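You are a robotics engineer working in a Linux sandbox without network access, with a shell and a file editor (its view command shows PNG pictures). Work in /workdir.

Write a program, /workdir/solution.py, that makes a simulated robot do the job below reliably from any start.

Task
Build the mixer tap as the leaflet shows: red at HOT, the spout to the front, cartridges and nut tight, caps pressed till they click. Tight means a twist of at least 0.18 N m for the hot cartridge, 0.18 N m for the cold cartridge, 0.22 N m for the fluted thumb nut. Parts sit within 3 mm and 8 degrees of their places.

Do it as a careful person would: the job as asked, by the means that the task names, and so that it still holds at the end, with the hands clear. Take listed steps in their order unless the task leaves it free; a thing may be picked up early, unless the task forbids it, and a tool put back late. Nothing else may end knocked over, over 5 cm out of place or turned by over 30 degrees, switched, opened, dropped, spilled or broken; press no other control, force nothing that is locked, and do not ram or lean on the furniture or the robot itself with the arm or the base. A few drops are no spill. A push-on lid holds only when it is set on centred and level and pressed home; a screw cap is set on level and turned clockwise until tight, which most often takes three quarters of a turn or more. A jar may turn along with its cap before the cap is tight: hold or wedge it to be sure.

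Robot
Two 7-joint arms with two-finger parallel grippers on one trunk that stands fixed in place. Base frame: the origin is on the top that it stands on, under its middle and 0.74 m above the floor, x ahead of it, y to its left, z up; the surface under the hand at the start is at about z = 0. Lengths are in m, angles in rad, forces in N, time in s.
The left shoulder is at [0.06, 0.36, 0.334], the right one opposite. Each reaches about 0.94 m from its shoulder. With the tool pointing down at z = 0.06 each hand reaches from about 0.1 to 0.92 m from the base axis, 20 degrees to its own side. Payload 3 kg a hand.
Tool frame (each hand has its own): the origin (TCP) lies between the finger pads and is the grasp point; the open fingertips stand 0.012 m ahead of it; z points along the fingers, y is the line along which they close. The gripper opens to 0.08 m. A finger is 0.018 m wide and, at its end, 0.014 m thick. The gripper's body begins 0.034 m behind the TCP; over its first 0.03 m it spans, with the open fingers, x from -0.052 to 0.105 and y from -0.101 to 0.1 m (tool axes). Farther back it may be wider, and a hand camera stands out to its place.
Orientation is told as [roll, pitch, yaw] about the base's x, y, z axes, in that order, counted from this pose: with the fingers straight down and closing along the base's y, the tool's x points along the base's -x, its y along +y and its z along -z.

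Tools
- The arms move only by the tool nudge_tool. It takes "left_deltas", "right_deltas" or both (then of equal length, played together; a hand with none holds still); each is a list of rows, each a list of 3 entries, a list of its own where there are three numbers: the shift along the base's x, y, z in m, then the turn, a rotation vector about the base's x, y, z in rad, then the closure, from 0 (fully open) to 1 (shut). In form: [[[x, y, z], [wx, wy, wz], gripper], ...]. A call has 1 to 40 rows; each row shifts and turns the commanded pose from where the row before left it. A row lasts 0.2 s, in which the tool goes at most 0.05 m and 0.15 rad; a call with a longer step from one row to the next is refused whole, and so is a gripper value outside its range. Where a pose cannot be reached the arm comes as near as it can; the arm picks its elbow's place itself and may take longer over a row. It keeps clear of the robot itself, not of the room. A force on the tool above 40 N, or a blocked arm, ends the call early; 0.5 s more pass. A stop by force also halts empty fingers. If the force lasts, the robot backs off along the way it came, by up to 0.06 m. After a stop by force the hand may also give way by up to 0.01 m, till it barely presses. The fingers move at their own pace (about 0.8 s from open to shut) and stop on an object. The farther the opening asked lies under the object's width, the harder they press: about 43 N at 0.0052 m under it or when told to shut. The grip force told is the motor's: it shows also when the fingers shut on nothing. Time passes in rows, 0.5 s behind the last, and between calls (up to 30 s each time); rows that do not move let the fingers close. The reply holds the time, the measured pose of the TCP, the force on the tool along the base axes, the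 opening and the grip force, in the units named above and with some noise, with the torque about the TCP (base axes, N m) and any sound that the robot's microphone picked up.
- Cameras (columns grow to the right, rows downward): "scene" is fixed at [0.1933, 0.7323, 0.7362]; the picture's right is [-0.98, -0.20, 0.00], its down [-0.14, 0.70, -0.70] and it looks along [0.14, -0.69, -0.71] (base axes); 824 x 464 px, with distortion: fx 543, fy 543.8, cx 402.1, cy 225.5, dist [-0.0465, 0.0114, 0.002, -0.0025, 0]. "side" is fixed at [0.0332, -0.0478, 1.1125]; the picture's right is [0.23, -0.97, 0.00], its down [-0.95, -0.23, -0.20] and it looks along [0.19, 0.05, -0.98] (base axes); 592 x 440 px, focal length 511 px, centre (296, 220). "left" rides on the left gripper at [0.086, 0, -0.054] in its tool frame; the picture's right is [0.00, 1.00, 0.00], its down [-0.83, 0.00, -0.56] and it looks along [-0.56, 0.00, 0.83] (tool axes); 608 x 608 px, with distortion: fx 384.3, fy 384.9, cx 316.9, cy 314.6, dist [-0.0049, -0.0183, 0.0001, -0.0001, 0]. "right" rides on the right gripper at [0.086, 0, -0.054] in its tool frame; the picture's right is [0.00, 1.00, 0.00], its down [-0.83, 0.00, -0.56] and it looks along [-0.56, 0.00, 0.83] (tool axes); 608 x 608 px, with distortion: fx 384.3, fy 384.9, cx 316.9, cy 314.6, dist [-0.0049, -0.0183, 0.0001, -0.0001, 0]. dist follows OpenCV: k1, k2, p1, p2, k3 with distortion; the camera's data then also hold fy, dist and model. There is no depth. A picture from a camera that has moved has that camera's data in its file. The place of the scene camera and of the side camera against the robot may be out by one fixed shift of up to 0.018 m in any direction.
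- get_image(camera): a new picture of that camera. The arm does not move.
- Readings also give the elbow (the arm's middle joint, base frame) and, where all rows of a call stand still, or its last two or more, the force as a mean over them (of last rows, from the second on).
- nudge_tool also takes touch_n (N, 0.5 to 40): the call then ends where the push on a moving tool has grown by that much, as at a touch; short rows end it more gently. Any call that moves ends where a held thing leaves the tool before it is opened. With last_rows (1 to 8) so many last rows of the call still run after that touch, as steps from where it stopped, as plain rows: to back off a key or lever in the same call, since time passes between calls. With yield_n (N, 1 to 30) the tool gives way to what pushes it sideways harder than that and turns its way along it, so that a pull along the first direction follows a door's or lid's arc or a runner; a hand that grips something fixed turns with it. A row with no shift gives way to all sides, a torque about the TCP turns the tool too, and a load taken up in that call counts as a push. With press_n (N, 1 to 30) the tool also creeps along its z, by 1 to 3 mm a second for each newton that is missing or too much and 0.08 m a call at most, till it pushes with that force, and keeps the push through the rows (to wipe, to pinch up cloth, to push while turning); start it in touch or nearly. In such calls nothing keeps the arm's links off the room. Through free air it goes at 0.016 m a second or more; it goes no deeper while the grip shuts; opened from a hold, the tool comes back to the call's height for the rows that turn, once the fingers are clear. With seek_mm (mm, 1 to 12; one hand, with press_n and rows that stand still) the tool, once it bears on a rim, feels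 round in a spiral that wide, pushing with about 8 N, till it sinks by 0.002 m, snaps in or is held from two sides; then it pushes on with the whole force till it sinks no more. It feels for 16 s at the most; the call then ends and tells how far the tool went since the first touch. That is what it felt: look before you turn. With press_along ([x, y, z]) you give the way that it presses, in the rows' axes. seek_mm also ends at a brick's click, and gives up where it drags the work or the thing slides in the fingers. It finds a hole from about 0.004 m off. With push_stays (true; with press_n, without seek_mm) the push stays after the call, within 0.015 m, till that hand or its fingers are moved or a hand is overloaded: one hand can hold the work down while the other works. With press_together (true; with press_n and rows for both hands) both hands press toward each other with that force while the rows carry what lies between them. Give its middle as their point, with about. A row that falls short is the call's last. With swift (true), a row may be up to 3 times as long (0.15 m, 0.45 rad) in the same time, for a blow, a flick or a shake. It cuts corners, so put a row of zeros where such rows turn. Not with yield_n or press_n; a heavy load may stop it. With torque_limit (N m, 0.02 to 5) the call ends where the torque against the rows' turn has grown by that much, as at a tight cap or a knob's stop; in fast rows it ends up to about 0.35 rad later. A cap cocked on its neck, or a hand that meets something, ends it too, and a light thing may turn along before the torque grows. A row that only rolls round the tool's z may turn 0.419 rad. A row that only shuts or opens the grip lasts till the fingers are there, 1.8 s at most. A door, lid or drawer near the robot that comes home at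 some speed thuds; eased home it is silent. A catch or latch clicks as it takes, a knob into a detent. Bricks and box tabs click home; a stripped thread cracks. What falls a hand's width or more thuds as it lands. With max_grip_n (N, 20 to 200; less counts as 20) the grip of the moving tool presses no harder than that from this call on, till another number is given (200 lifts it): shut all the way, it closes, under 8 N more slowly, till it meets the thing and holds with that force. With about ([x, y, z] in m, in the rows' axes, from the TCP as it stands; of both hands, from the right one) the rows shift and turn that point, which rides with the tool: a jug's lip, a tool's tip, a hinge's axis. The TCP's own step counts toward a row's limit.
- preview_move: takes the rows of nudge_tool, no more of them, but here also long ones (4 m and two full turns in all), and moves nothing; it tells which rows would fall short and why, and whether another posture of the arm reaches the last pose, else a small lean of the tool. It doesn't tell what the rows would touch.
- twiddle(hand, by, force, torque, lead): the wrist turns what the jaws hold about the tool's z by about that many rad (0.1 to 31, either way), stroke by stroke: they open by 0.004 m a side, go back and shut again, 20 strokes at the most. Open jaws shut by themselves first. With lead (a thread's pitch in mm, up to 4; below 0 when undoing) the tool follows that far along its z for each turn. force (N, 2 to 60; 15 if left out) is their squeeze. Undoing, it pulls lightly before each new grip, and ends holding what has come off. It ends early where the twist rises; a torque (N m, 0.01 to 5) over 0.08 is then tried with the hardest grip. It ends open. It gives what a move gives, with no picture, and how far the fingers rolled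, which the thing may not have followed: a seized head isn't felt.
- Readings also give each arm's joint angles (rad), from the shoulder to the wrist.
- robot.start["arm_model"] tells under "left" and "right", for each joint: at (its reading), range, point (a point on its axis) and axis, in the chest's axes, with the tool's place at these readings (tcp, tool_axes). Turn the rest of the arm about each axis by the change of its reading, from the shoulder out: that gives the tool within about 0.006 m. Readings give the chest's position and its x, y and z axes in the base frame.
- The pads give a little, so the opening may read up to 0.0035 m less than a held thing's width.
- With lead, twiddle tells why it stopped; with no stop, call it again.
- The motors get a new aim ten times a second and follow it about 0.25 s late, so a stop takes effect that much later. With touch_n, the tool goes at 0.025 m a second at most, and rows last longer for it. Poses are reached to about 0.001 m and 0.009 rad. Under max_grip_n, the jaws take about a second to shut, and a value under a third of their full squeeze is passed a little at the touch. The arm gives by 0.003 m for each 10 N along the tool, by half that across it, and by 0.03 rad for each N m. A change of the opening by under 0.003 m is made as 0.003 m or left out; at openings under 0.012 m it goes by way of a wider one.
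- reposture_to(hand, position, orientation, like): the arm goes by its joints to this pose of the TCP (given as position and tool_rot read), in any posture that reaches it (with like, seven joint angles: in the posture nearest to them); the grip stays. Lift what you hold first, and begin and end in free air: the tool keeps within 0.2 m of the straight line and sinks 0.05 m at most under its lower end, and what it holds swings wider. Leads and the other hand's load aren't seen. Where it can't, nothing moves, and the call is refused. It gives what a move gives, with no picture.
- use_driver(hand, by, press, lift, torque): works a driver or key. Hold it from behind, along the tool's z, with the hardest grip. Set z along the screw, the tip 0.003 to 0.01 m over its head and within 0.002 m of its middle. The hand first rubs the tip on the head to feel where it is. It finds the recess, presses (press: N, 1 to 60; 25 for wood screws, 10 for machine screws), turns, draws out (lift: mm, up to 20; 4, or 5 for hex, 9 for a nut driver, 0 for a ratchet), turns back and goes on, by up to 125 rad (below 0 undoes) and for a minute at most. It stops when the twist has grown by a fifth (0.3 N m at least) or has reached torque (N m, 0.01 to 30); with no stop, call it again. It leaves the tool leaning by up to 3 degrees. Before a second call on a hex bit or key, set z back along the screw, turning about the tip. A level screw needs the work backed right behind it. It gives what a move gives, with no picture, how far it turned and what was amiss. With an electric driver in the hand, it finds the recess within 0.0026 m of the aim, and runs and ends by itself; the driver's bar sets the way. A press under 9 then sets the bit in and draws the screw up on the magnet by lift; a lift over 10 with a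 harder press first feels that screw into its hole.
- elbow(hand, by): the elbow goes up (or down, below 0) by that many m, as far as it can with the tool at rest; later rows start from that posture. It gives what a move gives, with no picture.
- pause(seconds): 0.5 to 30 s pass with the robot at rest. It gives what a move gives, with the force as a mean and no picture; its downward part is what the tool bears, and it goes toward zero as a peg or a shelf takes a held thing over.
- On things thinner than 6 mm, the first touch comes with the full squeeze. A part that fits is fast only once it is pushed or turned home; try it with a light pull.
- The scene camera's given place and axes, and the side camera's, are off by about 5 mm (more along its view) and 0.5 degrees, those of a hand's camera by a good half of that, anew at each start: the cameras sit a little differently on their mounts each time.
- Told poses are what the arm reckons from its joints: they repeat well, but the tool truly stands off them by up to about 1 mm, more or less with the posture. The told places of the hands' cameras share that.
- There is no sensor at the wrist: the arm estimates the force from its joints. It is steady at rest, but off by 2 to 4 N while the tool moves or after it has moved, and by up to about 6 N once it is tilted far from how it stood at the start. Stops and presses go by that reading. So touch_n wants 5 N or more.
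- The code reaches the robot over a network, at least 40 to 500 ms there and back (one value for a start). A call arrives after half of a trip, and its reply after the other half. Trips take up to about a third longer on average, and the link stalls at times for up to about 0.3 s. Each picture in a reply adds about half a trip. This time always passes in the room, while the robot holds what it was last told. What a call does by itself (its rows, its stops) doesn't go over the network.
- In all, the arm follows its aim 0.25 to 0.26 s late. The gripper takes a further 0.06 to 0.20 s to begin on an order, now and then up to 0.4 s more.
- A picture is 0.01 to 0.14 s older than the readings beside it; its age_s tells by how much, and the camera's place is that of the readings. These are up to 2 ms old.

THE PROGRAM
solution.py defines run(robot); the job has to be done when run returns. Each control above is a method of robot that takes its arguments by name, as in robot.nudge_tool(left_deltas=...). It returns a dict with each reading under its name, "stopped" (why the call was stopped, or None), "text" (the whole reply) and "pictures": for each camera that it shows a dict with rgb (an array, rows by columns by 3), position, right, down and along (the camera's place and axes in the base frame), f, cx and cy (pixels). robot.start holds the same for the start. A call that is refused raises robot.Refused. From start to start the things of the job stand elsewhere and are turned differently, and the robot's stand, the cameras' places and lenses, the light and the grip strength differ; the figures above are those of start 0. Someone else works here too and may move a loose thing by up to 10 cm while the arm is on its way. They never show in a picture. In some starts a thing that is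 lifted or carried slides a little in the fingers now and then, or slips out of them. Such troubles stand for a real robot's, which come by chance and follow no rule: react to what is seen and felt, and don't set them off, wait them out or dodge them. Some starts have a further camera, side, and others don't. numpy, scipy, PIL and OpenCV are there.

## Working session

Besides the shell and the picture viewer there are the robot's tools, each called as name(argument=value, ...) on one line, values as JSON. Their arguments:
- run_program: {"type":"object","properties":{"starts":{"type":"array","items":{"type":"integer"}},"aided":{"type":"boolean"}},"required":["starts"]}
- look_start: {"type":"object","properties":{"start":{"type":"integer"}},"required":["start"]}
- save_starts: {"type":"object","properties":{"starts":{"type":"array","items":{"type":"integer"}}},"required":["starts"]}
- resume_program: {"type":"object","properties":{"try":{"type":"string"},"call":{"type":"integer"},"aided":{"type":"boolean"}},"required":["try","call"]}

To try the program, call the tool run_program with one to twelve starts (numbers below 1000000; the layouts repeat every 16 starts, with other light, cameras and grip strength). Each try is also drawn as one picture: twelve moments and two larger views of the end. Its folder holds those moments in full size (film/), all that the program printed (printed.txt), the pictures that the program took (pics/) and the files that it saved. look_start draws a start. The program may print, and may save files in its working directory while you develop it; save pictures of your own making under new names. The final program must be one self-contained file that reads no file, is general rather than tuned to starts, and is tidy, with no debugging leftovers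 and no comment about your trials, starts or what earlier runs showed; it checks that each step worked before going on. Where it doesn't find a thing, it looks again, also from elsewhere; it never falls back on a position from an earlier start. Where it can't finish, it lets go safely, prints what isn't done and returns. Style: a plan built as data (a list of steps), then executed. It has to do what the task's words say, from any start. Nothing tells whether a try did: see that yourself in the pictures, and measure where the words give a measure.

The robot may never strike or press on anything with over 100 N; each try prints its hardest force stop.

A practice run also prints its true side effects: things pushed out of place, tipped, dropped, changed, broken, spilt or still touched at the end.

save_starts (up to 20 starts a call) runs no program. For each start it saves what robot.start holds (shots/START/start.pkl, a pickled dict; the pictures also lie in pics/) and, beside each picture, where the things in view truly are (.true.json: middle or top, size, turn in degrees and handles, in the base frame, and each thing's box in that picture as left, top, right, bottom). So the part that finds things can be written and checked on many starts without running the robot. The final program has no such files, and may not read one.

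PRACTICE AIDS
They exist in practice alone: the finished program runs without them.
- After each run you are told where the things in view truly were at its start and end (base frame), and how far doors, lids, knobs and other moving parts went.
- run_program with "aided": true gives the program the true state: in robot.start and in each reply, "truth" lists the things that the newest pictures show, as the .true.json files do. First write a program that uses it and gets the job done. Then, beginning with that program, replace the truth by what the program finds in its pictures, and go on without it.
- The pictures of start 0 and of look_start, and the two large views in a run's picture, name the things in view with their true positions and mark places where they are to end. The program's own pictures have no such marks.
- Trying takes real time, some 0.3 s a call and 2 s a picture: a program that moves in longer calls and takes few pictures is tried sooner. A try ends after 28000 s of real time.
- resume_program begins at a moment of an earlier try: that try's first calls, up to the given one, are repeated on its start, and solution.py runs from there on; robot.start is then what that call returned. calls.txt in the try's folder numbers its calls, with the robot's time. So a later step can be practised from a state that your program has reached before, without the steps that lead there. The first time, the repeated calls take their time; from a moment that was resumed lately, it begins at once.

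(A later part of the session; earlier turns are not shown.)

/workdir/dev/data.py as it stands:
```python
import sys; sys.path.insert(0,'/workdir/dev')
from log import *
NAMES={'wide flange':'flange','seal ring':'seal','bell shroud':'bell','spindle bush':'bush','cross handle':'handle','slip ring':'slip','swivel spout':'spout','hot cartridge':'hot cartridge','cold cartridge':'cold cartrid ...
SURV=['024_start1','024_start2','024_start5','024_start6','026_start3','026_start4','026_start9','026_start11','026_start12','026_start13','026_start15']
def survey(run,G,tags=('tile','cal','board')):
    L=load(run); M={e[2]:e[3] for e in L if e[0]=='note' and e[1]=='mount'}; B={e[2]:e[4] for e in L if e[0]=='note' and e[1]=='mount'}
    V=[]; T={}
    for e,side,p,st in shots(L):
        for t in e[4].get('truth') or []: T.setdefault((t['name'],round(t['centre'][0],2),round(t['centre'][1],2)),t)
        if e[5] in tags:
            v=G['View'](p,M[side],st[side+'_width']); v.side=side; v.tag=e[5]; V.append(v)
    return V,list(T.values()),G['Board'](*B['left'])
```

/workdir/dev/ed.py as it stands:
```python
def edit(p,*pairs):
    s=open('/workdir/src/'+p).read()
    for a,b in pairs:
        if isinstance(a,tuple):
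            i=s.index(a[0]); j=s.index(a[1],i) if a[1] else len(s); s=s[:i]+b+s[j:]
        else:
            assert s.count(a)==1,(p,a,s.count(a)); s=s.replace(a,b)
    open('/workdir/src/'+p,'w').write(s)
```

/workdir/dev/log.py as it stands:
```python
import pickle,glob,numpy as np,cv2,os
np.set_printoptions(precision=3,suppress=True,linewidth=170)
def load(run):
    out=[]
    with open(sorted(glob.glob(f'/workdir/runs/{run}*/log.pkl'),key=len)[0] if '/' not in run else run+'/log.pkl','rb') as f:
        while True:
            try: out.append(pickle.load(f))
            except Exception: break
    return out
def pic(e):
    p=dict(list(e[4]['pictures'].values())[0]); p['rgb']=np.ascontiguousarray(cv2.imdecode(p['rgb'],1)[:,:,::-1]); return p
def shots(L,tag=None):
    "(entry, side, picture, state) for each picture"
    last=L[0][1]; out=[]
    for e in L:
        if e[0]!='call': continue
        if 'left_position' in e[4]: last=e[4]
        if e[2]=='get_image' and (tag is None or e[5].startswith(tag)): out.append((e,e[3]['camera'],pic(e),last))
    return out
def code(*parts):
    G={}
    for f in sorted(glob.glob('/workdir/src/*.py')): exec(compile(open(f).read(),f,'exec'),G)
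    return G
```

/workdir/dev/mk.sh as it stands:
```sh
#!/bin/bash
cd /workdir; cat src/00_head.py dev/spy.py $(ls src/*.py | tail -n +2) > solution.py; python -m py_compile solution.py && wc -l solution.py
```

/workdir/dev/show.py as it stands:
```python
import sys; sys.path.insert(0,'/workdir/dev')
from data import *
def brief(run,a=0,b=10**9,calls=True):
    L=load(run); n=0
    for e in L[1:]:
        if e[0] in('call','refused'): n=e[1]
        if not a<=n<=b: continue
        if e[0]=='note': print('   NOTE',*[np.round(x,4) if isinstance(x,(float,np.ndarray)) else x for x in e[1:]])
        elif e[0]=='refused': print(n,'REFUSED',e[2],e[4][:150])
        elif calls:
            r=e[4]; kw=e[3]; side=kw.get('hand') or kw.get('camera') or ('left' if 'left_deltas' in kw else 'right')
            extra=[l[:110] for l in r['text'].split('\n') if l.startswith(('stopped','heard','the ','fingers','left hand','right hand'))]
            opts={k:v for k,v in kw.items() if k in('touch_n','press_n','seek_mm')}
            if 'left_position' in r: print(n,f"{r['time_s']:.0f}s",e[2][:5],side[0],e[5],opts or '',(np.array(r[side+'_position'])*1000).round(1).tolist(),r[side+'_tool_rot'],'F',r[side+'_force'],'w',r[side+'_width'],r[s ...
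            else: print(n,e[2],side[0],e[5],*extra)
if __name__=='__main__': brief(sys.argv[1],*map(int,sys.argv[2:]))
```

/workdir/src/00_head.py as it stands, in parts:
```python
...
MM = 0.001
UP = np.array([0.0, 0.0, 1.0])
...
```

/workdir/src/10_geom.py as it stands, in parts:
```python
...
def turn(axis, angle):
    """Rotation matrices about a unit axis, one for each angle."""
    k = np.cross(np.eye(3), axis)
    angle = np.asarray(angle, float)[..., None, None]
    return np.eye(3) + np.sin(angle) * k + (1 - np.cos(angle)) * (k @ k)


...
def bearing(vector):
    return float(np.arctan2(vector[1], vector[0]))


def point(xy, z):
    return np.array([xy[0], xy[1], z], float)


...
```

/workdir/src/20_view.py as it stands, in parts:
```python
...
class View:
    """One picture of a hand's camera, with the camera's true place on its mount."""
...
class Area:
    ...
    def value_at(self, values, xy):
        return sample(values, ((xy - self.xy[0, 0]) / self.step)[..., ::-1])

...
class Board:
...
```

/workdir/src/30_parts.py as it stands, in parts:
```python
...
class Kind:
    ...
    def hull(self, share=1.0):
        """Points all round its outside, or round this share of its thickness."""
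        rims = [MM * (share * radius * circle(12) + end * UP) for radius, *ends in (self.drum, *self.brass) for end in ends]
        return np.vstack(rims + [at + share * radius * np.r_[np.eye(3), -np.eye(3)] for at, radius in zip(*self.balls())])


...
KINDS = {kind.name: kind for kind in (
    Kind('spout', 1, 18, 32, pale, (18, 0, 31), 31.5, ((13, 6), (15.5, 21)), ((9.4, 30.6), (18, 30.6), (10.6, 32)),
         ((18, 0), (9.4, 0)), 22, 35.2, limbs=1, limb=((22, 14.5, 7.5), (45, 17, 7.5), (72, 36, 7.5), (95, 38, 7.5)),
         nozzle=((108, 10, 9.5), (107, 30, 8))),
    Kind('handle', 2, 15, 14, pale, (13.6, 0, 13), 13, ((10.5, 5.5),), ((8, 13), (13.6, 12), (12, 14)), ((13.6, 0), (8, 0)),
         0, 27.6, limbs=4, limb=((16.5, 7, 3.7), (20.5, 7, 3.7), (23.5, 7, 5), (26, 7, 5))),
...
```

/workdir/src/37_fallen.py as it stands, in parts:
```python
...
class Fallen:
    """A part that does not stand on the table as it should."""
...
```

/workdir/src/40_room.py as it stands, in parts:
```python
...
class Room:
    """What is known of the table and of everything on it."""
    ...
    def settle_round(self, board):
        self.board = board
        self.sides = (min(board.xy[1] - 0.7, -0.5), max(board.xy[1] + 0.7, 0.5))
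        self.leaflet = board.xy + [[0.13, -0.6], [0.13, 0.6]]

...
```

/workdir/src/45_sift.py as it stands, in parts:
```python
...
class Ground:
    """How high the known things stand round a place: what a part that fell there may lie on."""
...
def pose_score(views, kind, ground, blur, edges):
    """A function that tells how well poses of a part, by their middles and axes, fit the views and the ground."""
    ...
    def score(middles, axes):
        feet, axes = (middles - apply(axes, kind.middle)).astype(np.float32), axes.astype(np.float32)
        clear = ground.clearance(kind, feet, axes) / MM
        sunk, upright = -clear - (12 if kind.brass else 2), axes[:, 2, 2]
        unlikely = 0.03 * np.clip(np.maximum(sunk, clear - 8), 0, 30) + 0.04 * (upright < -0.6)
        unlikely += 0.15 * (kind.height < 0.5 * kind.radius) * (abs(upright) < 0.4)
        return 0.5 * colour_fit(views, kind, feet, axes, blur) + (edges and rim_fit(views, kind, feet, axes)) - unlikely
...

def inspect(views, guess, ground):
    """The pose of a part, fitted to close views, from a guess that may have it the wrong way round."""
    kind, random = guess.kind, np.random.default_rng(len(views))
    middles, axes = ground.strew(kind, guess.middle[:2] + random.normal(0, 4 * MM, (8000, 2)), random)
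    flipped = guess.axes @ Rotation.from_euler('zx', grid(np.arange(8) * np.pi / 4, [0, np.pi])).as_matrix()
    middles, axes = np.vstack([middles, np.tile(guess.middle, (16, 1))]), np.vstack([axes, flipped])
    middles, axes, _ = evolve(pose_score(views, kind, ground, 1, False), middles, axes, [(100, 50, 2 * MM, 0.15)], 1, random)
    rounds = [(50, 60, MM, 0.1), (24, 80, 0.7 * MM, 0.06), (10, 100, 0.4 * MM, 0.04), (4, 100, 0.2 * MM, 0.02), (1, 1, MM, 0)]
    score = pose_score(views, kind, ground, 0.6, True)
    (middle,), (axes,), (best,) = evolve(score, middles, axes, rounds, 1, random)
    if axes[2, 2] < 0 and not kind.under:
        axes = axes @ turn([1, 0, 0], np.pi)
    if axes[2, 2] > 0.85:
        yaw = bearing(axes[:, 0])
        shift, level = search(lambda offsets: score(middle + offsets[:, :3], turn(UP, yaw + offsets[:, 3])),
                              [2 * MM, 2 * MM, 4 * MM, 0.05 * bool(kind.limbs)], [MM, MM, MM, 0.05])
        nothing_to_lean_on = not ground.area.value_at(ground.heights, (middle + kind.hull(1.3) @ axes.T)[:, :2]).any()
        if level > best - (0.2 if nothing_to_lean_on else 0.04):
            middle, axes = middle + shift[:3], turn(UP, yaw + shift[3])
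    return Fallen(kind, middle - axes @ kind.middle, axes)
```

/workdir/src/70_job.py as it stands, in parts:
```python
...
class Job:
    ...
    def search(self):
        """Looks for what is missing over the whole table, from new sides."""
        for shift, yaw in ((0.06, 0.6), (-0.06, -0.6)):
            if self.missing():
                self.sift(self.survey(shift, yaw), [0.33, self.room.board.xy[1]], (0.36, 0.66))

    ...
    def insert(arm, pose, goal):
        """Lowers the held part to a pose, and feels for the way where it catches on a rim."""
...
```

View /workdir/tmp/a.png

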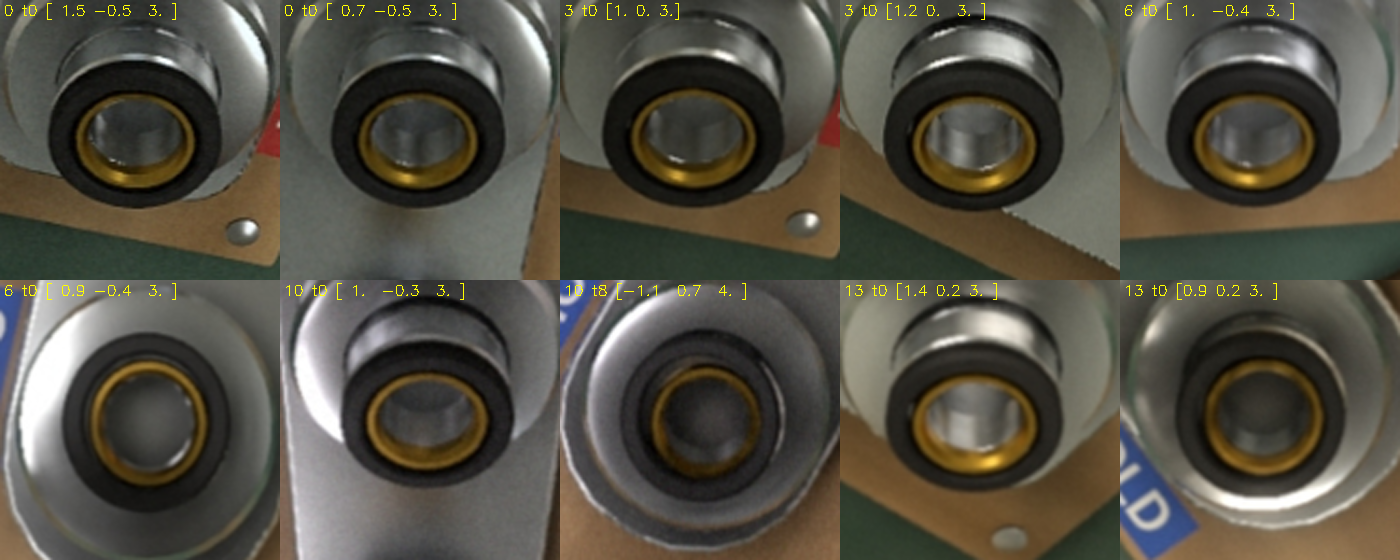

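```bash
cd /workdir; python - <<'E'
import sys; sys.path.insert(0,'dev')
from ed import edit
edit('45_sift.py',
(('''    if axes[2, 2] < 0 and not kind.under:''',None),'''    if axes[2, 2] < 0 and not kind.under:
        axes = axes @ turn([1, 0, 0], np.pi)
    if abs(axes[2, 2]) > 0.85:
        bare = not ground.area.value_at(ground.heights, (middle + kind.hull(1.3) @ axes.T)[:, :2]).any()
        flips = (0, np.pi) if kind.under and kind.limbs != 1 and not kind.brass else (0,)
        fits = [level_fit(score, kind, middle, turn(UP, bearing(axes[:, 0])) @ turn([1, 0, 0], flip), bare) for flip in flips]
        level = max(fits, key=lambda part: part.score)
        if level.score > best - (0.2 if bare else 0.04):  # on the bare table it has nothing to lean on
            return level
    return Fallen(kind, middle - axes @ kind.middle, axes)
'''),
('''def inspect(views''','''def level_fit(score, kind, middle, axes, bare):
    """A part that lies level with about this middle and these axes, where it scores best."""
    if bare:
        middle = point(middle, -((kind.hull() - kind.middle) @ axes[2]).min())
    best, value = search(lambda offsets: score(middle + offsets[:, :3], turn(UP, offsets[:, 3]) @ axes),
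                         [3 * MM, 3 * MM, 4 * MM * (not bare), 0.05 * bool(kind.limbs)], [MM, MM, MM, 0.05])
    axes = turn(UP, best[3]) @ axes
    return Fallen(kind, middle + best[:3] - axes @ kind.middle, axes, value)


def inspect(views'''))
E
cat > dev/resift.py <<'E'
import sys; sys.path.insert(0,'/workdir/dev')
from log import *
from data import NAMES
from multiprocessing import Pool
cv2.setNumThreads(1)
G=code(); globals().update(G)
def items(run,name):
    L=load(run); mount={}; pics=[]; st=L[0][1]; n=0
    sh=[np.array(st['arm_model'][s]['point'][1])+st['chest position'] for s in('left','right')]
    for e in L[1:]:
        if e[0]=='call':
            n=e[1]
            if 'left_position' in e[4]: st=e[4]
            if e[2]=='get_image': pics=pics[-2:]+[(e,st[e[3]['camera']+'_width'])]
        if e[0]=='note' and e[1]=='mount': mount[e[2]]=e[3]; B=e[4]
        if e[0]=='note' and e[1]=='sift' and name in e[2] and e[4]>0.75: yield run,n,e,pics,dict(mount),B,sh
def views_of(pics,mount): return [View(pic(p),mount[p[3]['camera']],w) for p,w in pics]
def one(it):
    run,n,e,pics,mount,B,sh=it; kind=KINDS[e[2]]
    room=Room((-1,1),None); room.settle_round(Board(*B)); room.leaflet=room.leaflet+[0.3,0]; room.shoulders=sh
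    T=[t for t in pics[-1][0][4]['truth'] if NAMES.get(t['name'],'').split()[-1:]==e[2].split()[-1:]]
    if not T: return None
    t=min(T,key=lambda t:norm(t['centre']-e[5]))
    if t['tilt'] not in(0,180) or t['foot_top_z'][0]>0.002: return None
    V=views_of(pics,mount); ground=Ground(room,e[5],0.1); score=pose_score(V,kind,ground,0.6,True)
    f=[level_fit(score,kind,e[5],turn(UP,bearing(e[8][:,0]))@turn([1,0,0],flip),True) for flip in(0,np.pi)]
    d=(f[0].score-f[1].score)*(1 if t['tilt']==0 else -1)
    return f"{run[2:]}/{n} {e[2]} t{t['tilt']} was {e[6]:.0f}: {f[0].score:.2f} {f[1].score:.2f} margin {d:+.2f}"
if __name__=='__main__':
    I=[it for pat in sys.argv[2:] for r in sorted(glob.glob(f'/workdir/runs/{pat}*')) for it in items(r.split('/')[-1],sys.argv[1])]
    with Pool(2) as P:
        for s in P.imap(one,I):
            if s: print(s)
E
export OMP_NUM_THREADS=1; python dev/resift.py flange 032 034; for a in "3 76 79" "3 100 103" "6 76 79" "13 60 100"; do set -- $a; python dev/show.py 034_start$1 $2 $3 | grep -E "nudge|plan" | cut -c1-250 | tail -4; done
```

```text
2_start0/73 flange t0 was 0: 1.15 1.01 margin +0.13
2_start0/128 flange t0 was 0: 1.26 1.06 margin +0.20
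2_start3/140 flange t180 was 180: 0.96 1.16 margin +0.19
2_start3/162 flange t180 was 179: 0.95 1.15 margin +0.20
2_start3/188 flange t180 was 179: 0.96 1.16 margin +0.20
2_start3/224 flange t180 was 179: 0.95 1.15 margin +0.19
2_start3/278 flange t180 was 178: 0.96 1.15 margin +0.19
2_start3/304 flange t180 was 180: 0.97 1.17 margin +0.20
2_start3/359 flange t180 was 180: 0.98 1.18 margin +0.19
2_start3/387 flange t180 was 180: 0.96 1.16 margin +0.20
2_start3/415 flange t180 was 179: 0.96 1.17 margin +0.21
2_start3/441 flange t180 was 179: 0.97 1.15 margin +0.19
2_start3/473 flange t180 was 178: 0.97 1.16 margin +0.19
2_start3/501 flange t180 was 179: 0.97 1.15 margin +0.19
2_start3/554 flange t180 was 180: 0.98 1.18 margin +0.20
2_start5/69 flange t0 was 0: 1.10 0.98 margin +0.11
2_start5/109 flange t0 was 0: 1.25 1.09 margin +0.16
2_start9/70 flange t0 was 0: 1.13 1.02 margin +0.11
2_start9/123 flange t0 was 0: 1.29 1.10 margin +0.19
4_start0/73 flange t0 was 0: 1.13 0.99 margin +0.14
4_start0/114 flange t0 was 0: 1.26 1.07 margin +0.20
4_start10/88 flange t0 was 0: 1.11 0.99 margin +0.12
4_start10/169 flange t0 was 0: 1.18 1.09 margin +0.09
4_start13/112 flange t0 was 0: 1.15 1.06 margin +0.09
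4_start13/135 flange t0 was 0: 1.13 1.03 margin +0.09
4_start13/176 flange t0 was 0: 1.16 1.09 margin +0.07
4_start3/92 flange t180 was 179: 0.97 1.14 margin +0.16
4_start3/142 flange t0 was 0: 1.12 1.01 margin +0.12
4_start3/183 flange t0 was 0: 1.08 0.95 margin +0.13
4_start6/69 flange t180 was 179: 0.88 1.01 margin +0.13
4_start6/91 flange t180 was 0: 0.86 1.00 margin +0.14
4_start6/117 flange t180 was 173: 0.90 1.02 margin +0.13
4_start6/159 flange t0 was 0: 1.07 0.98 margin +0.09
4_start6/199 flange t0 was 0: 1.08 0.98 margin +0.10
76 174s nudge l tile {'touch_n': 6} [298.8, 157.7, 23.0] [0.0, 0.202, -0.296] F [0.2, -0.5, 0.0] w 0.0591 0.0
77 175s nudge l tile  [298.9, 157.7, 23.1] [0.0, 0.202, -0.296] F [0.1, -0.7, 0.1] w 0.0491 25.9
79 180s nudge l carry flange  [407.8, 243.8, 42.5] [0.003, 0.204, -0.091] F [-0.5, -1.3, -1.4] w 0.0 6.0 stopped in row 13 (left hand): the held thing left the tool; the commanded pose is now the measured one
100 228s nudge r tile  [350.1, 245.3, 14.3] [0.0, 0.002, 1.749] F [-0.4, -0.1, -0.7] w 0.0505 25.5
102 232s nudge r carry flange  [319.8, 141.8, 76.2] [0.002, 0.218, 1.487] F [-0.4, 0.4, -0.3] w 0.0054 0.2 stopped in row 10 (right hand): the held thing left the tool; the commanded pose is now the measured one
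103 234s nudge r carry flange  [319.8, 141.7, 160.1] [0.003, 0.22, 1.489] F [1.0, 0.7, 1.3] w 0.0 17.3
76 153s nudge r tile  [531.8, -157.0, 17.8] [0.004, -0.351, -0.372] F [-0.5, 1.0, 0.7] w 0.05 24.6
78 157s nudge r carry flange  [502.2, -301.1, 38.7] [0.005, 0.094, -0.923] F [0.3, 1.6, -1.1] w 0.0133 0.1 stopped in row 12 (right hand): the held thing left the tool; the commanded pose is now the measured one
79 159s nudge r carry flange  [502.0, -301.1, 160.3] [0.003, 0.092, -0.922] F [0.4, -0.4, -2.6] w 0.0 18.4
96 182s nudge r insert flange  [478.7, 195.4, 16.4] [-0.005, 0.951, 2.44] F [1.1, 0.8, 2.4] w 0.0591 0.0
97 183s nudge r insert flange  [478.0, 195.3, 56.3] [-0.002, 0.951, 2.442] F [1.4, 1.8, -1.0] w 0.0591 0.0
98 184s nudge r insert flange  [477.9, 195.6, 70.9] [-0.002, 0.951, 2.442] F [1.7, 2.1, -0.8] w 0.0591 0.1
99 185s nudge r insert flange  [477.9, 196.1, 160.1] [-0.002, 0.949, 2.442] F [1.9, 1.4, -0.9] w 0.0591 0.0
```

```bash
cd /workdir; bash dev/mk.sh; cat dev/inject.py >> solution.py; echo "Butter.P = 0.45; Butter.KINDS = [k for k in KINDS if k not in ('flange', 'seal')]" >> solution.py; python -m py_compile solution.py
```

```text
2328 solution.py
```

run_program(starts=[1,2,4,7,8,11,12,14], aided=true)

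```text
start 1: the program ran to its end; ended at 1638 s after 661 calls; force stops 0; side effects: none; picture: runs/035_start1/film.png
truly, at the start (base frame, m): wide flange middle [0.416, 0.026, 0.005], turned -61.0 degrees; seal ring middle [0.185, 0.449, 0.027], turned -78.0 degrees; bell shroud middle [0.293, 0.319, 0.022], turned 133.0 degrees; spindle bush middle [0.386, 0.534, 0.006], turned -176.0 degrees; cross handle middle [0.475, 0.321, 0.007], turned -102.0 degrees; slip ring middle [0.206, 0.343, 0.027], turned -78.0 degrees; wide flange middle [0.207, 0.019, 0.005], turned 70.0 degrees; seal ring middle [0.124, -0.1, 0.027], turned -109.0 degrees; bell shroud middle [0.442, -0.232, 0.022], turned -176.0 degrees; spindle bush middle [0.495, -0.135, 0.006], turned 115.0 degrees; cross handle middle [0.294, -0.14, 0.007], turned -155.0 degrees; slip ring middle [0.089, -0.203, 0.027], turned -109.0 degrees; swivel spout middle [0.148, 0.17, 0.023], turned -173.0 degrees; hot cartridge middle [0.196, 0.396, 0.034], turned -78.0 degrees; index cap middle [0.283, 0.41, 0.006], turned -97.0 degrees; cold cartridge middle [0.106, -0.152, 0.034], turned -109.0 degrees
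truly, at the end (base frame, m): wide flange middle [0.319, 0.148, 0.029], turned -21.0 degrees; seal ring middle [0.319, -0.008, 0.049], turned 100.0 degrees; bell shroud middle [0.32, 0.148, 0.056], turned -167.0 degrees; spindle bush middle [0.32, -0.008, 0.083], turned 62.0 degrees; cross handle middle [0.321, -0.008, 0.084], turned -180.0 degrees; slip ring middle [0.32, 0.07, 0.043], turned -63.0 degrees; wide flange middle [0.319, -0.008, 0.029], turned 110.0 degrees; seal ring middle [0.319, 0.148, 0.049], turned -61.0 degrees; bell shroud middle [0.319, -0.008, 0.056], turned -176.0 degrees; spindle bush middle [0.32, 0.148, 0.084], turned 147.0 degrees; cross handle middle [0.32, 0.148, 0.084], turned -180.0 degrees; slip ring middle [0.321, 0.07, 0.079], turned 175.0 degrees; swivel spout middle [0.27, 0.067, 0.068], turned -88.0 degrees; hot cartridge middle [0.32, 0.148, 0.069], turned -116.0 degrees; index cap middle [0.32, 0.148, 0.098], turned -155.0 degrees; cold cartridge middle [0.32, -0.008, 0.069], turned -117.0 degrees
dropped bush; While trying to set the bush on the hot seat: the bush slipped out of the right hand.
While trying to set the handle on the hot seat: the handle is not where it was.
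dropped handle; While trying to set the handle on the hot seat: the handle slipped out of the left hand.
dropped handle; While trying to set the handle on the cold seat: the handle slipped out of the left hand.
dropped red cap; While trying to set the red cap on the hot seat: the red cap slipped out of the left hand.
dropped blue cap; While trying to set the blue cap on the cold seat: the blue cap slipped out of the left hand.
While trying to set the spout on the middle seat: the spout did not go onto its place.
dropped nut; While trying to set the nut on the middle seat: the nut slipped out of the left hand.
The tap is built.
real 1282 cpu 105

start 2: the program ran to its end; ended at 658 s after 301 calls; force stops 0; side effects: none; picture: runs/035_start2/film.png
truly, at the start (base frame, m): wide flange middle [0.484, 0.1, 0.005], turned 91.0 degrees; seal ring middle [0.148, 0.223, 0.027], turned -76.0 degrees; bell shroud middle [0.382, 0.192, 0.022], turned -78.0 degrees; spindle bush middle [0.433, 0.367, 0.006], turned -112.0 degrees; cross handle middle [0.321, 0.318, 0.007], turned 42.0 degrees; slip ring middle [0.174, 0.118, 0.027], turned -76.0 degrees; wide flange middle [0.039, -0.156, 0.005], turned -95.0 degrees; seal ring middle [0.359, -0.318, 0.027], turned -100.0 degrees; bell shroud middle [0.514, 0.021, 0.022], turned 45.0 degrees; spindle bush middle [0.26, -0.383, 0.006], turned -67.0 degrees; cross handle middle [0.421, -0.235, 0.007], turned -103.0 degrees; slip ring middle [0.341, -0.424, 0.027], turned -100.0 degrees; swivel spout middle [0.266, -0.036, 0.023], turned 8.0 degrees; hot cartridge middle [0.161, 0.171, 0.034], turned -76.0 degrees; index cap middle [0.309, 0.175, 0.006], turned -96.0 degrees; cold cartridge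 middle [0.35, -0.371, 0.034], turned -100.0 degrees
truly, at the end (base frame, m): wide flange middle [0.37, 0.048, 0.029], turned 90.0 degrees; seal ring middle [0.367, 0.036, 0.046], turned -88.0 degrees; bell shroud middle [0.382, 0.192, 0.022], turned -78.0 degrees; spindle bush middle [0.433, 0.367, 0.006], turned -112.0 degrees; cross handle middle [0.321, 0.318, 0.007], turned 42.0 degrees; slip ring middle [0.174, 0.119, 0.027], turned -76.0 degrees; wide flange middle [0.37, -0.108, 0.029], turned -166.0 degrees; seal ring middle [0.359, -0.318, 0.027], turned -100.0 degrees; bell shroud middle [0.514, 0.021, 0.022], turned 45.0 degrees; spindle bush middle [0.26, -0.383, 0.006], turned -67.0 degrees; cross handle middle [0.421, -0.235, 0.007], turned -103.0 degrees; slip ring middle [0.341, -0.424, 0.027], turned -100.0 degrees; swivel spout middle [0.266, -0.036, 0.023], turned 8.0 degrees; hot cartridge middle [0.161, 0.171, 0.034], turned -76.0 degrees; index cap middle [0.309, 0.175, 0.006], turned -96.0 degrees; cold cartridge middle [0.35, -0.371, 0.034], turned -100.0 degrees
While trying to set the flange on the cold seat: the left arm finds no clear way.
While trying to set the flange on the cold seat: the flange slipped out of the left hand.
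While trying to set the seal on the hot seat: the right arm cannot reach down there.
While trying to set the seal on the hot seat: the seal slipped out of the right hand.
While trying to set the seal on the hot seat: the seal does not sit as it should.
While trying to set the seal on the hot seat: the seal is not where it was.
While trying to set the seal on the hot seat: there is no free place on the table.
While trying to set the seal on the hot seat: there is no free place on the table.
While trying to set the seal on the hot seat: there is no free place on the table.
While trying to set the seal on the hot seat: there is no free place on the table.
Not done from set the seal on the hot seat
real 504 cpu 96

start 4: the program ran to its end; ended at 712 s after 317 calls; force stops 0; side effects: none; picture: runs/035_start4/film.png
truly, at the start (base frame, m): wide flange middle [0.468, 0.189, 0.005], turned -57.0 degrees; seal ring middle [0.296, 0.247, 0.027], turned -111.0 degrees; bell shroud middle [0.546, 0.327, 0.022], turned -167.0 degrees; spindle bush middle [0.377, 0.143, 0.006], turned 14.0 degrees; cross handle middle [0.106, 0.161, 0.007], turned 90.0 degrees; slip ring middle [0.258, 0.146, 0.027], turned -111.0 degrees; wide flange middle [0.527, -0.059, 0.005], turned 75.0 degrees; seal ring middle [0.284, -0.31, 0.027], turned -107.0 degrees; bell shroud middle [0.127, -0.237, 0.022], turned 49.0 degrees; spindle bush middle [0.411, -0.342, 0.006], turned 165.0 degrees; cross handle middle [0.427, -0.235, 0.007], turned 5.0 degrees; slip ring middle [0.252, -0.413, 0.027], turned -107.0 degrees; swivel spout middle [0.205, -0.076, 0.023], turned -102.0 degrees; hot cartridge middle [0.277, 0.197, 0.034], turned -111.0 degrees; index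 cap middle [0.377, 0.302, 0.006], turned -60.0 degrees; cold cartridge middle [0.268, -0.361, 0.034], turned -107.0 degrees
truly, at the end (base frame, m): wide flange middle [0.369, 0.048, 0.029], turned 3.0 degrees; seal ring middle [0.369, 0.048, 0.049], turned -20.0 degrees; bell shroud middle [0.37, 0.047, 0.056], turned 133.0 degrees; spindle bush middle [0.453, 0.208, 0.006], turned -154.0 degrees; cross handle middle [0.106, 0.161, 0.007], turned 90.0 degrees; slip ring middle [0.258, 0.146, 0.027], turned -111.0 degrees; wide flange middle [0.369, -0.109, 0.029], turned 15.0 degrees; seal ring middle [0.37, -0.108, 0.049], turned -79.0 degrees; bell shroud middle [0.37, -0.109, 0.056], turned -12.0 degrees; spindle bush middle [0.411, -0.342, 0.006], turned 165.0 degrees; cross handle middle [0.427, -0.235, 0.007], turned 5.0 degrees; slip ring middle [0.252, -0.413, 0.027], turned -107.0 degrees; swivel spout middle [0.205, -0.076, 0.023], turned -102.0 degrees; hot cartridge middle [0.37, 0.048, 0.069], turned -123.0 degrees; index cap middle [0.377, 0.302, 0.006], turned -60.0 degrees; cold cartridge middle [0.37, -0.108, 0.069], turned -59.0 degrees
dropped bush; While trying to set the bush on the hot seat: the bush slipped out of the right hand.
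While trying to set the bush on the hot seat: the bush did not go onto its place.
While trying to set the bush on the hot seat: the bush did not go onto its place.
While trying to set the bush on the hot seat: the bush did not go onto its place.
While trying to set the bush on the hot seat: the bush did not go onto its place.
While trying to set the bush on the hot seat: the bush did not go onto its place.
While trying to set the bush on the hot seat: the bush did not go onto its place.
While trying to set the bush on the hot seat: the bush did not go onto its place.
Not done from set the bush on the hot seat
real 554 cpu 53

start 7: the program ran to its end; ended at 2321 s after 1015 calls; force stops 0; side effects: none; picture: runs/035_start7/film.png
truly, at the start (base frame, m): wide flange middle [0.604, 0.269, 0.005], turned -113.0 degrees; seal ring middle [0.332, 0.317, 0.027], turned -101.0 degrees; bell shroud middle [0.474, 0.06, 0.022], turned 34.0 degrees; spindle bush middle [0.281, 0.388, 0.006], turned 38.0 degrees; cross handle middle [0.472, 0.183, 0.007], turned 170.0 degrees; slip ring middle [0.31, 0.211, 0.027], turned -101.0 degrees; wide flange middle [0.152, -0.026, 0.005], turned 122.0 degrees; seal ring middle [0.334, -0.294, 0.027], turned -83.0 degrees; bell shroud middle [0.459, -0.181, 0.022], turned 135.0 degrees; spindle bush middle [0.213, -0.186, 0.006], turned 87.0 degrees; cross handle middle [0.44, -0.296, 0.007], turned -113.0 degrees; slip ring middle [0.347, -0.401, 0.027], turned -83.0 degrees; swivel spout middle [0.281, -0.001, 0.023], turned -4.0 degrees; hot cartridge middle [0.321, 0.264, 0.034], turned -101.0 degrees; index cap middle [0.41, 0.291, 0.006], turned -101.0 degrees; cold cartridge middle [0.341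, -0.348, 0.034], turned -83.0 degrees
truly, at the end (base frame, m): wide flange middle [0.37, -0.108, 0.029], turned 113.0 degrees; seal ring middle [0.37, 0.048, 0.049], turned -79.0 degrees; bell shroud middle [0.37, 0.049, 0.056], turned 33.0 degrees; spindle bush middle [0.369, -0.108, 0.083], turned 21.0 degrees; cross handle middle [0.37, 0.048, 0.084], turned -87.0 degrees; slip ring middle [0.37, -0.031, 0.043], turned -106.0 degrees; wide flange middle [0.369, 0.048, 0.029], turned 122.0 degrees; seal ring middle [0.37, -0.108, 0.049], turned -99.0 degrees; bell shroud middle [0.369, -0.108, 0.056], turned -174.0 degrees; spindle bush middle [0.37, 0.048, 0.083], turned 97.0 degrees; cross handle middle [0.37, -0.107, 0.084], turned -89.0 degrees; slip ring middle [0.371, -0.03, 0.079], turned -23.0 degrees; swivel spout middle [0.32, -0.034, 0.068], turned -86.0 degrees; hot cartridge middle [0.37, 0.048, 0.069], turned -96.0 degrees; index cap middle [0.37, 0.048, 0.098], turned -156.0 degrees; cold cartridge middle [0.37, -0.108, 0.069], turned -78.0 degrees
While trying to set the flange on the cold seat: the flange is not where it was.
dropped cold cartridge; While trying to set the cold cartridge on the cold seat: the cold cartridge slipped out of the left hand.
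dropped bell; While trying to set the bell on the hot seat: the bell slipped out of the left hand.
dropped bell; While trying to set the bell on the cold seat: the bell slipped out of the right hand.
dropped bush; While trying to set the bush on the cold seat: the bush slipped out of the left hand.
dropped handle; While trying to set the handle on the hot seat: the handle slipped out of the right hand.
dropped handle; While trying to set the handle on the cold seat: the handle slipped out of the left hand.
dropped red cap; While trying to set the red cap on the hot seat: the red cap slipped out of the right hand.
dropped spout; While trying to set the spout on the middle seat: the spout slipped out of the right hand.
dropped nut; While trying to set the nut on the middle seat: the nut slipped out of the left hand.
The tap is built.
real 1837 cpu 319

start 8: the program ran to its end; ended at 963 s after 445 calls; force stops 0; side effects: none; picture: runs/035_start8/film.png
truly, at the start (base frame, m): wide flange middle [0.49, 0.123, 0.005], turned -44.0 degrees; seal ring middle [0.191, 0.401, 0.027], turned -67.0 degrees; bell shroud middle [0.621, 0.4, 0.022], turned -36.0 degrees; spindle bush middle [0.375, 0.293, 0.006], turned -75.0 degrees; cross handle middle [0.217, 0.554, 0.007], turned -147.0 degrees; slip ring middle [0.234, 0.302, 0.027], turned -67.0 degrees; wide flange middle [0.482, 0.297, 0.005], turned 15.0 degrees; seal ring middle [0.167, -0.007, 0.027], turned -100.0 degrees; bell shroud middle [0.227, -0.288, 0.022], turned -129.0 degrees; spindle bush middle [0.382, -0.079, 0.006], turned 17.0 degrees; cross handle middle [0.495, -0.152, 0.007], turned -100.0 degrees; slip ring middle [0.148, -0.114, 0.027], turned -100.0 degrees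; swivel spout middle [0.244, 0.172, 0.023], turned -7.0 degrees; hot cartridge middle [0.212, 0.352, 0.034], turned -67.0 degrees; index cap middle [0.477, 0.397, 0.006], turned 52.0 degrees; cold cartridge middle [0.158, -0.06, 0.034], turned -100.0 degrees
truly, at the end (base frame, m): wide flange middle [0.369, 0.198, 0.029], turned -63.0 degrees; seal ring middle [0.369, 0.198, 0.049], turned -21.0 degrees; bell shroud middle [0.621, 0.4, 0.022], turned -36.0 degrees; spindle bush middle [0.375, 0.293, 0.006], turned -75.0 degrees; cross handle middle [0.217, 0.554, 0.007], turned -147.0 degrees; slip ring middle [0.233, 0.302, 0.027], turned -67.0 degrees; wide flange middle [0.369, 0.042, 0.029], turned -29.0 degrees; seal ring middle [0.369, 0.042, 0.049], turned 120.0 degrees; bell shroud middle [0.227, -0.288, 0.022], turned -129.0 degrees; spindle bush middle [0.382, -0.079, 0.006], turned 17.0 degrees; cross handle middle [0.495, -0.152, 0.007], turned -100.0 degrees; slip ring middle [0.148, -0.114, 0.027], turned -100.0 degrees; swivel spout middle [0.244, 0.172, 0.023], turned -7.0 degrees; hot cartridge middle [0.227, 0.339, 0.044], turned -65.0 degrees; index cap middle [0.477, 0.397, 0.006], turned 52.0 degrees; cold cartridge middle [0.158, -0.06, 0.034], turned -100.0 degrees
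dropped hot cartridge; While trying to set the hot cartridge on the hot seat: the hot cartridge slipped out of the left hand.
While trying to set the hot cartridge on the hot seat: no hot cartridge is to be seen.
While trying to set the hot cartridge on the hot seat: no hot cartridge is to be seen.
While trying to set the hot cartridge on the hot seat: no hot cartridge is to be seen.
While trying to set the hot cartridge on the hot seat: no hot cartridge is to be seen.
While trying to set the hot cartridge on the hot seat: no hot cartridge is to be seen.
While trying to set the hot cartridge on the hot seat: no hot cartridge is to be seen.
While trying to set the hot cartridge on the hot seat: no hot cartridge is to be seen.
Not done from set the hot cartridge on the hot seat
real 789 cpu 181

start 11: the program ran to its end; ended at 2934 s after 1463 calls; force stops 1, the hardest at 40 N; side effects: none; picture: runs/035_start11/film.png
truly, at the start (base frame, m): wide flange middle [0.451, 0.05, 0.005], turned -172.0 degrees; seal ring middle [0.345, 0.17, 0.027], turned -97.0 degrees; bell shroud middle [0.532, 0.045, 0.022], turned -122.0 degrees; spindle bush middle [0.267, 0.075, 0.006], turned -112.0 degrees; cross handle middle [0.141, 0.162, 0.007], turned -108.0 degrees; slip ring middle [0.332, 0.063, 0.027], turned -97.0 degrees; wide flange middle [0.488, -0.039, 0.005], turned -177.0 degrees; seal ring middle [0.181, -0.249, 0.027], turned -82.0 degrees; bell shroud middle [0.204, -0.167, 0.022], turned 125.0 degrees; spindle bush middle [0.189, -0.436, 0.006], turned 29.0 degrees; cross handle middle [0.5, -0.341, 0.007], turned -113.0 degrees; slip ring middle [0.195, -0.356, 0.027], turned -82.0 degrees; swivel spout middle [0.226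, -0.054, 0.023], turned 46.0 degrees; hot cartridge middle [0.338, 0.116, 0.034], turned -97.0 degrees; index cap middle [0.5, 0.159, 0.006], turned -93.0 degrees; cold cartridge middle [0.188, -0.303, 0.034], turned -82.0 degrees
truly, at the end (base frame, m): wide flange middle [0.37, -0.208, 0.029], turned 164.0 degrees; seal ring middle [0.371, -0.052, 0.049], turned 174.0 degrees; bell shroud middle [0.37, -0.052, 0.056], turned 153.0 degrees; cross handle middle [0.37, -0.052, 0.084], turned 0.0 degrees; slip ring middle [0.062, -0.248, 0.003], turned -36.0 degrees; wide flange middle [0.371, -0.052, 0.029], turned -138.0 degrees; seal ring middle [0.369, -0.208, 0.049], turned -101.0 degrees; bell shroud middle [0.37, -0.208, 0.056], turned 72.0 degrees; cross handle middle [0.37, -0.208, 0.084], turned 178.0 degrees; slip ring middle [0.37, -0.13, 0.043], turned -98.0 degrees; swivel spout middle [0.32, -0.134, 0.067], turned -86.0 degrees; hot cartridge middle [0.37, -0.052, 0.069], turned -78.0 degrees; index cap middle [0.37, -0.052, 0.099], turned -109.0 degrees; cold cartridge middle [0.37, -0.208, 0.069], turned -159.0 degrees; index cap middle [0.37, -0.208, 0.098], turned 74.0 degrees; fluted thumb nut middle [0.362, -0.324, 0.01], turned -98.0 degrees
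cold seat: the jaws did not close on the cold cartridge as they should.
While trying to set the cold cartridge on the cold seat: the jaws did not close on the cold cartridge as they should.
While trying to set the cold cartridge on the cold seat: the cold cartridge slipped out of the left hand.
While trying to set the cold cartridge on the cold seat: the jaws did not close on the cold cartridge as they should.
dropped bell; While trying to set the bell on the hot seat: the bell slipped out of the left hand.
While trying to set the bell on the cold seat: the left arm finds no clear way.
dropped bell; While trying to set the bell on the cold seat: the bell slipped out of the left hand.
While trying to set the bell on the cold seat: the bell slipped out of the left hand.
While trying to set the bell on the cold seat: the bell is not where it was.
dropped handle; While trying to set the handle on the hot seat: the handle slipped out of the left hand.
While trying to set the handle on the hot seat: the handle slipped out of the left hand.
dropped handle; While trying to set the handle on the cold seat: the handle slipped out of the right hand.
dropped red cap; While trying to set the red cap on the hot seat: the red cap slipped out of the right hand.
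dropped blue cap; While trying to set the blue cap on the cold seat: the blue cap slipped out of the right hand.
While trying to set the blue cap on the cold seat: the blue cap slipped out of the right hand.
dropped slip ring; While trying to set the slip ring on the middle seat: the slip ring slipped out of the left hand.
dropped spout; While trying to set the spout on the middle seat: the spout slipped out of the right hand.
dropped slip ring; While trying to set the slip ring on the middle seat: the slip ring slipped out of the right hand.
While trying to set the slip ring on the middle seat: no hand can get at the slip ring.
While trying to set the slip ring on the middle seat: no hand can get at the slip ring.
While trying to set the slip ring on the middle seat: no hand can get at the slip ring.
While trying to set the slip ring on the middle seat: no hand can get at the slip ring.
While trying to set the slip ring on the middle seat: no hand can get at the slip ring.
While trying to set the slip ring on the middle seat: no hand can get at the slip ring.
While trying to set the slip ring on the middle seat: no hand can get at the slip ring.
Not done from set the slip ring on the middle seat
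real 2271 cpu 411

start 12: the program ran to its end; ended at 1536 s after 696 calls; force stops 0; side effects: none; picture: runs/035_start12/film.png
truly, at the start (base frame, m): wide flange middle [0.182, 0.711, 0.005], turned 38.0 degrees; seal ring middle [0.196, 0.594, 0.027], turned -104.0 degrees; bell shroud middle [0.479, 0.618, 0.022], turned 31.0 degrees; spindle bush middle [0.479, 0.426, 0.006], turned -64.0 degrees; cross handle middle [0.377, 0.495, 0.007], turned -106.0 degrees; slip ring middle [0.17, 0.489, 0.027], turned -104.0 degrees; wide flange middle [0.4, 0.025, 0.005], turned -94.0 degrees; seal ring middle [0.174, 0.12, 0.027], turned -75.0 degrees; bell shroud middle [0.303, 0.012, 0.022], turned 165.0 degrees; spindle bush middle [0.417, 0.105, 0.006], turned -148.0 degrees; cross handle middle [0.224, -0.087, 0.007], turned 179.0 degrees; slip ring middle [0.202, 0.016, 0.027], turned -75.0 degrees; swivel spout middle [0.239, 0.348, 0.023], turned 179.0 degrees; hot cartridge middle [0.183, 0.541, 0.034], turned -104.0 degrees; index cap middle [0.308, 0.553, 0.006], turned -78.0 degrees; cold cartridge middle [0.188, 0.068, 0.034], turned -75.0 degrees
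truly, at the end (base frame, m): wide flange middle [0.37, 0.192, 0.029], turned -37.0 degrees; bell shroud middle [0.369, 0.347, 0.056], turned -115.0 degrees; spindle bush middle [0.37, 0.348, 0.083], turned 93.0 degrees; cross handle middle [0.369, 0.347, 0.084], turned 180.0 degrees; slip ring middle [0.17, 0.489, 0.027], turned -104.0 degrees; wide flange middle [0.37, 0.348, 0.029], turned -74.0 degrees; seal ring middle [0.369, 0.348, 0.049], turned 61.0 degrees; bell shroud middle [0.37, 0.192, 0.056], turned -176.0 degrees; spindle bush middle [0.37, 0.191, 0.083], turned -146.0 degrees; cross handle middle [0.37, 0.192, 0.084], turned -180.0 degrees; slip ring middle [0.202, 0.016, 0.027], turned -75.0 degrees; swivel spout middle [0.239, 0.348, 0.023], turned 179.0 degrees; index cap middle [0.37, 0.348, 0.098], turned -118.0 degrees; cold cartridge middle [0.37, 0.192, 0.069], turned -20.0 degrees; index cap middle [0.366, -0.005, 0.006], turned -37.0 degrees; fluted thumb nut middle [0.241, 0.211, 0.01], turned 126.0 degrees
dropped cold cartridge; While trying to set the cold cartridge on the cold seat: the cold cartridge slipped out of the left hand.
dropped bell; While trying to set the bell on the hot seat: the bell slipped out of the left hand.
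While trying to set the bush on the cold seat: the bush is not where it was.
dropped bush; While trying to set the bush on the cold seat: the bush slipped out of the left hand.
While trying to set the handle on the hot seat: the handle slipped out of the left hand.
dropped handle; While trying to set the handle on the cold seat: the handle slipped out of the right hand.
dropped blue cap; While trying to set the blue cap on the cold seat: the blue cap slipped out of the right hand.
While trying to set the blue cap on the cold seat: the blue cap did not go onto its place.
While trying to set the blue cap on the cold seat: the blue cap did not go onto its place.
While trying to set the blue cap on the cold seat: the blue cap did not go onto its place.
While trying to set the blue cap on the cold seat: the blue cap did not go onto its place.
While trying to set the blue cap on the cold seat: the blue cap did not go onto its place.
While trying to set the blue cap on the cold seat: the blue cap did not go onto its place.
While trying to set the blue cap on the cold seat: the blue cap did not go onto its place.
Not done from set the blue cap on the cold seat
real 1193 cpu 129

start 14: the program ran to its end; ended at 2599 s after 1234 calls; force stops 2, the hardest at 42 N; side effects: mx button0 on the floor; picture: runs/035_start14/film.png
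truly, at the start (base frame, m): wide flange middle [0.111, 0.19, 0.005], turned -9.0 degrees; seal ring middle [0.254, 0.228, 0.027], turned -87.0 degrees; bell shroud middle [0.128, -0.138, 0.022], turned 107.0 degrees; spindle bush middle [0.353, 0.273, 0.006], turned -100.0 degrees; cross handle middle [0.504, -0.074, 0.007], turned 67.0 degrees; slip ring middle [0.26, 0.12, 0.027], turned -87.0 degrees; wide flange middle [0.443, -0.544, 0.005], turned -131.0 degrees; seal ring middle [0.255, -0.295, 0.027], turned -75.0 degrees; bell shroud middle [0.484, -0.218, 0.022], turned -11.0 degrees; spindle bush middle [0.142, -0.204, 0.006], turned -54.0 degrees; cross handle middle [0.383, -0.376, 0.007], turned -72.0 degrees; slip ring middle [0.282, -0.399, 0.027], turned -75.0 degrees; swivel spout middle [0.244, -0.104, 0.023], turned -5.0 degrees; hot cartridge middle [0.257, 0.174, 0.034], turned -87.0 degrees; index cap middle [0.485, 0.133, 0.006], turned 83.0 degrees; cold cartridge middle [0.269, -0.347, 0.034], turned -75.0 degrees
truly, at the end (base frame, m): 
dropped bell; While trying to set the bell on the hot seat: the bell slipped out of the left hand.
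While trying to set the bush on the hot seat: the bush is not where it was.
dropped bush; While trying to set the bush on the cold seat: the bush slipped out of the right hand.
dropped handle; While trying to set the handle on the cold seat: the handle slipped out of the right hand.
While trying to set the handle on the cold seat: the right arm was stopped on its way.
dropped red cap; While trying to set the red cap on the hot seat: the red cap slipped out of the right hand.
While trying to set the red cap on the hot seat: the jaws did not close on the red cap as they should.
While trying to set the red cap on the hot seat: the jaws did not close on the red cap as they should.
While trying to set the red cap on the hot seat: the jaws did not close on the red cap as they should.
While trying to set the red cap on the hot seat: the jaws did not close on the red cap as they should.
While trying to set the red cap on the hot seat: the jaws did not close on the red cap as they should.
While trying to set the red cap on the hot seat: the jaws did not close on the red cap as they should.
While trying to set the red cap on the hot seat: the jaws did not close on the red cap as they should.
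Not done from set the red cap on the hot seat
real 1917 cpu 295
```

```bash
cd /workdir; python dev/notes.py 035_start2 | cut -c1-130; python dev/show.py 035_start2 225 262 | grep -vE "get_image|repos|preview|NOTE (sift|step)|^ \[" | cut -c1-230
```

```text
45 plan flange right [486, 99, 14] yaw -4.2 lean 0 
56 in flange 24.0/24.0
61 plan flange left [43, -155, 17] yaw -6.0 lean 0.8 
63 TROUBLE the left arm finds no clear way
63 plan flange left [45, -154, 16] yaw -6.0 lean 0.95 
73 TROUBLE the flange slipped out of the left hand
89 sift flange 1.31>1.24 [151, -171, 5] t0 | true [151, -171, 5] t0
89 plan flange left [151, -171, 16] yaw -6.1 lean 0.35 
101 in flange 24.0/24.0
106 plan seal right [150, 224, 38] yaw -0.3 lean 0.2 
110 TROUBLE the right arm cannot reach down there
110 plan seal right [150, 224, 39] yaw -1.6 lean 0.5 
118 high seal
124 TROUBLE the seal slipped out of the right hand
137 sift seal 1.10>0.99 [214, 135, 2] t11 | true [213, 135, 3] t0
137 plan seal right [218, 135, 14] yaw 3.0 lean 0.0 ASIDE
148 in seal 0.9/1.0
166 sift seal 1.19>1.04 [119, -12, 1] t0 | true [119, -12, 3] t0
166 plan seal right [121, -11, 17] yaw -5.6 lean 0.8 
177 in seal 50.7/51.4
182 TROUBLE the seal does not sit as it should
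182 plan seal right [369, 48, 58] yaw 2.0 lean 0 
187 pre seal [369, 48, 46] [371, 42, 46] face -0.10 | true [367, 36, 46] t43
187 TROUBLE the seal is not where it was
207 sift seal 0.59>0.52 [426, -96, 19] t66 | true [367, 36, 46] t43
214 sift seal 0.59>0.46 [192, 114, 25] t33 | true [367, 36, 46] t43
220 sift seal 0.53>0.66 [179, 118, 34] t34 | true [367, 36, 46] t43
244 sift seal 0.45>0.63 [309, 176, 1] t0 | true [367, 36, 46] t43
251 sift seal 0.34>0.65 [506, -322, 9] t6 | true [359, -318, 27] t0
275 sift seal 0.33>0.66 [506, -322, 9] t9 | true [359, -318, 27] t0
282 sift seal 0.31>0.55 [426, 93, 12] t66 | true [367, 36, 46] t43
288 sift seal 0.30>0.57 [198, 115, 14] t64 | true [367, 36, 46] t43
288 plan seal right [508, -322, 15] yaw 3.0 lean -0.2 ASIDE
296 TROUBLE there is no free place on the table
296 TROUBLE there is no free place on the table
296 TROUBLE there is no free place on the table
296 TROUBLE there is no free place on the table
```

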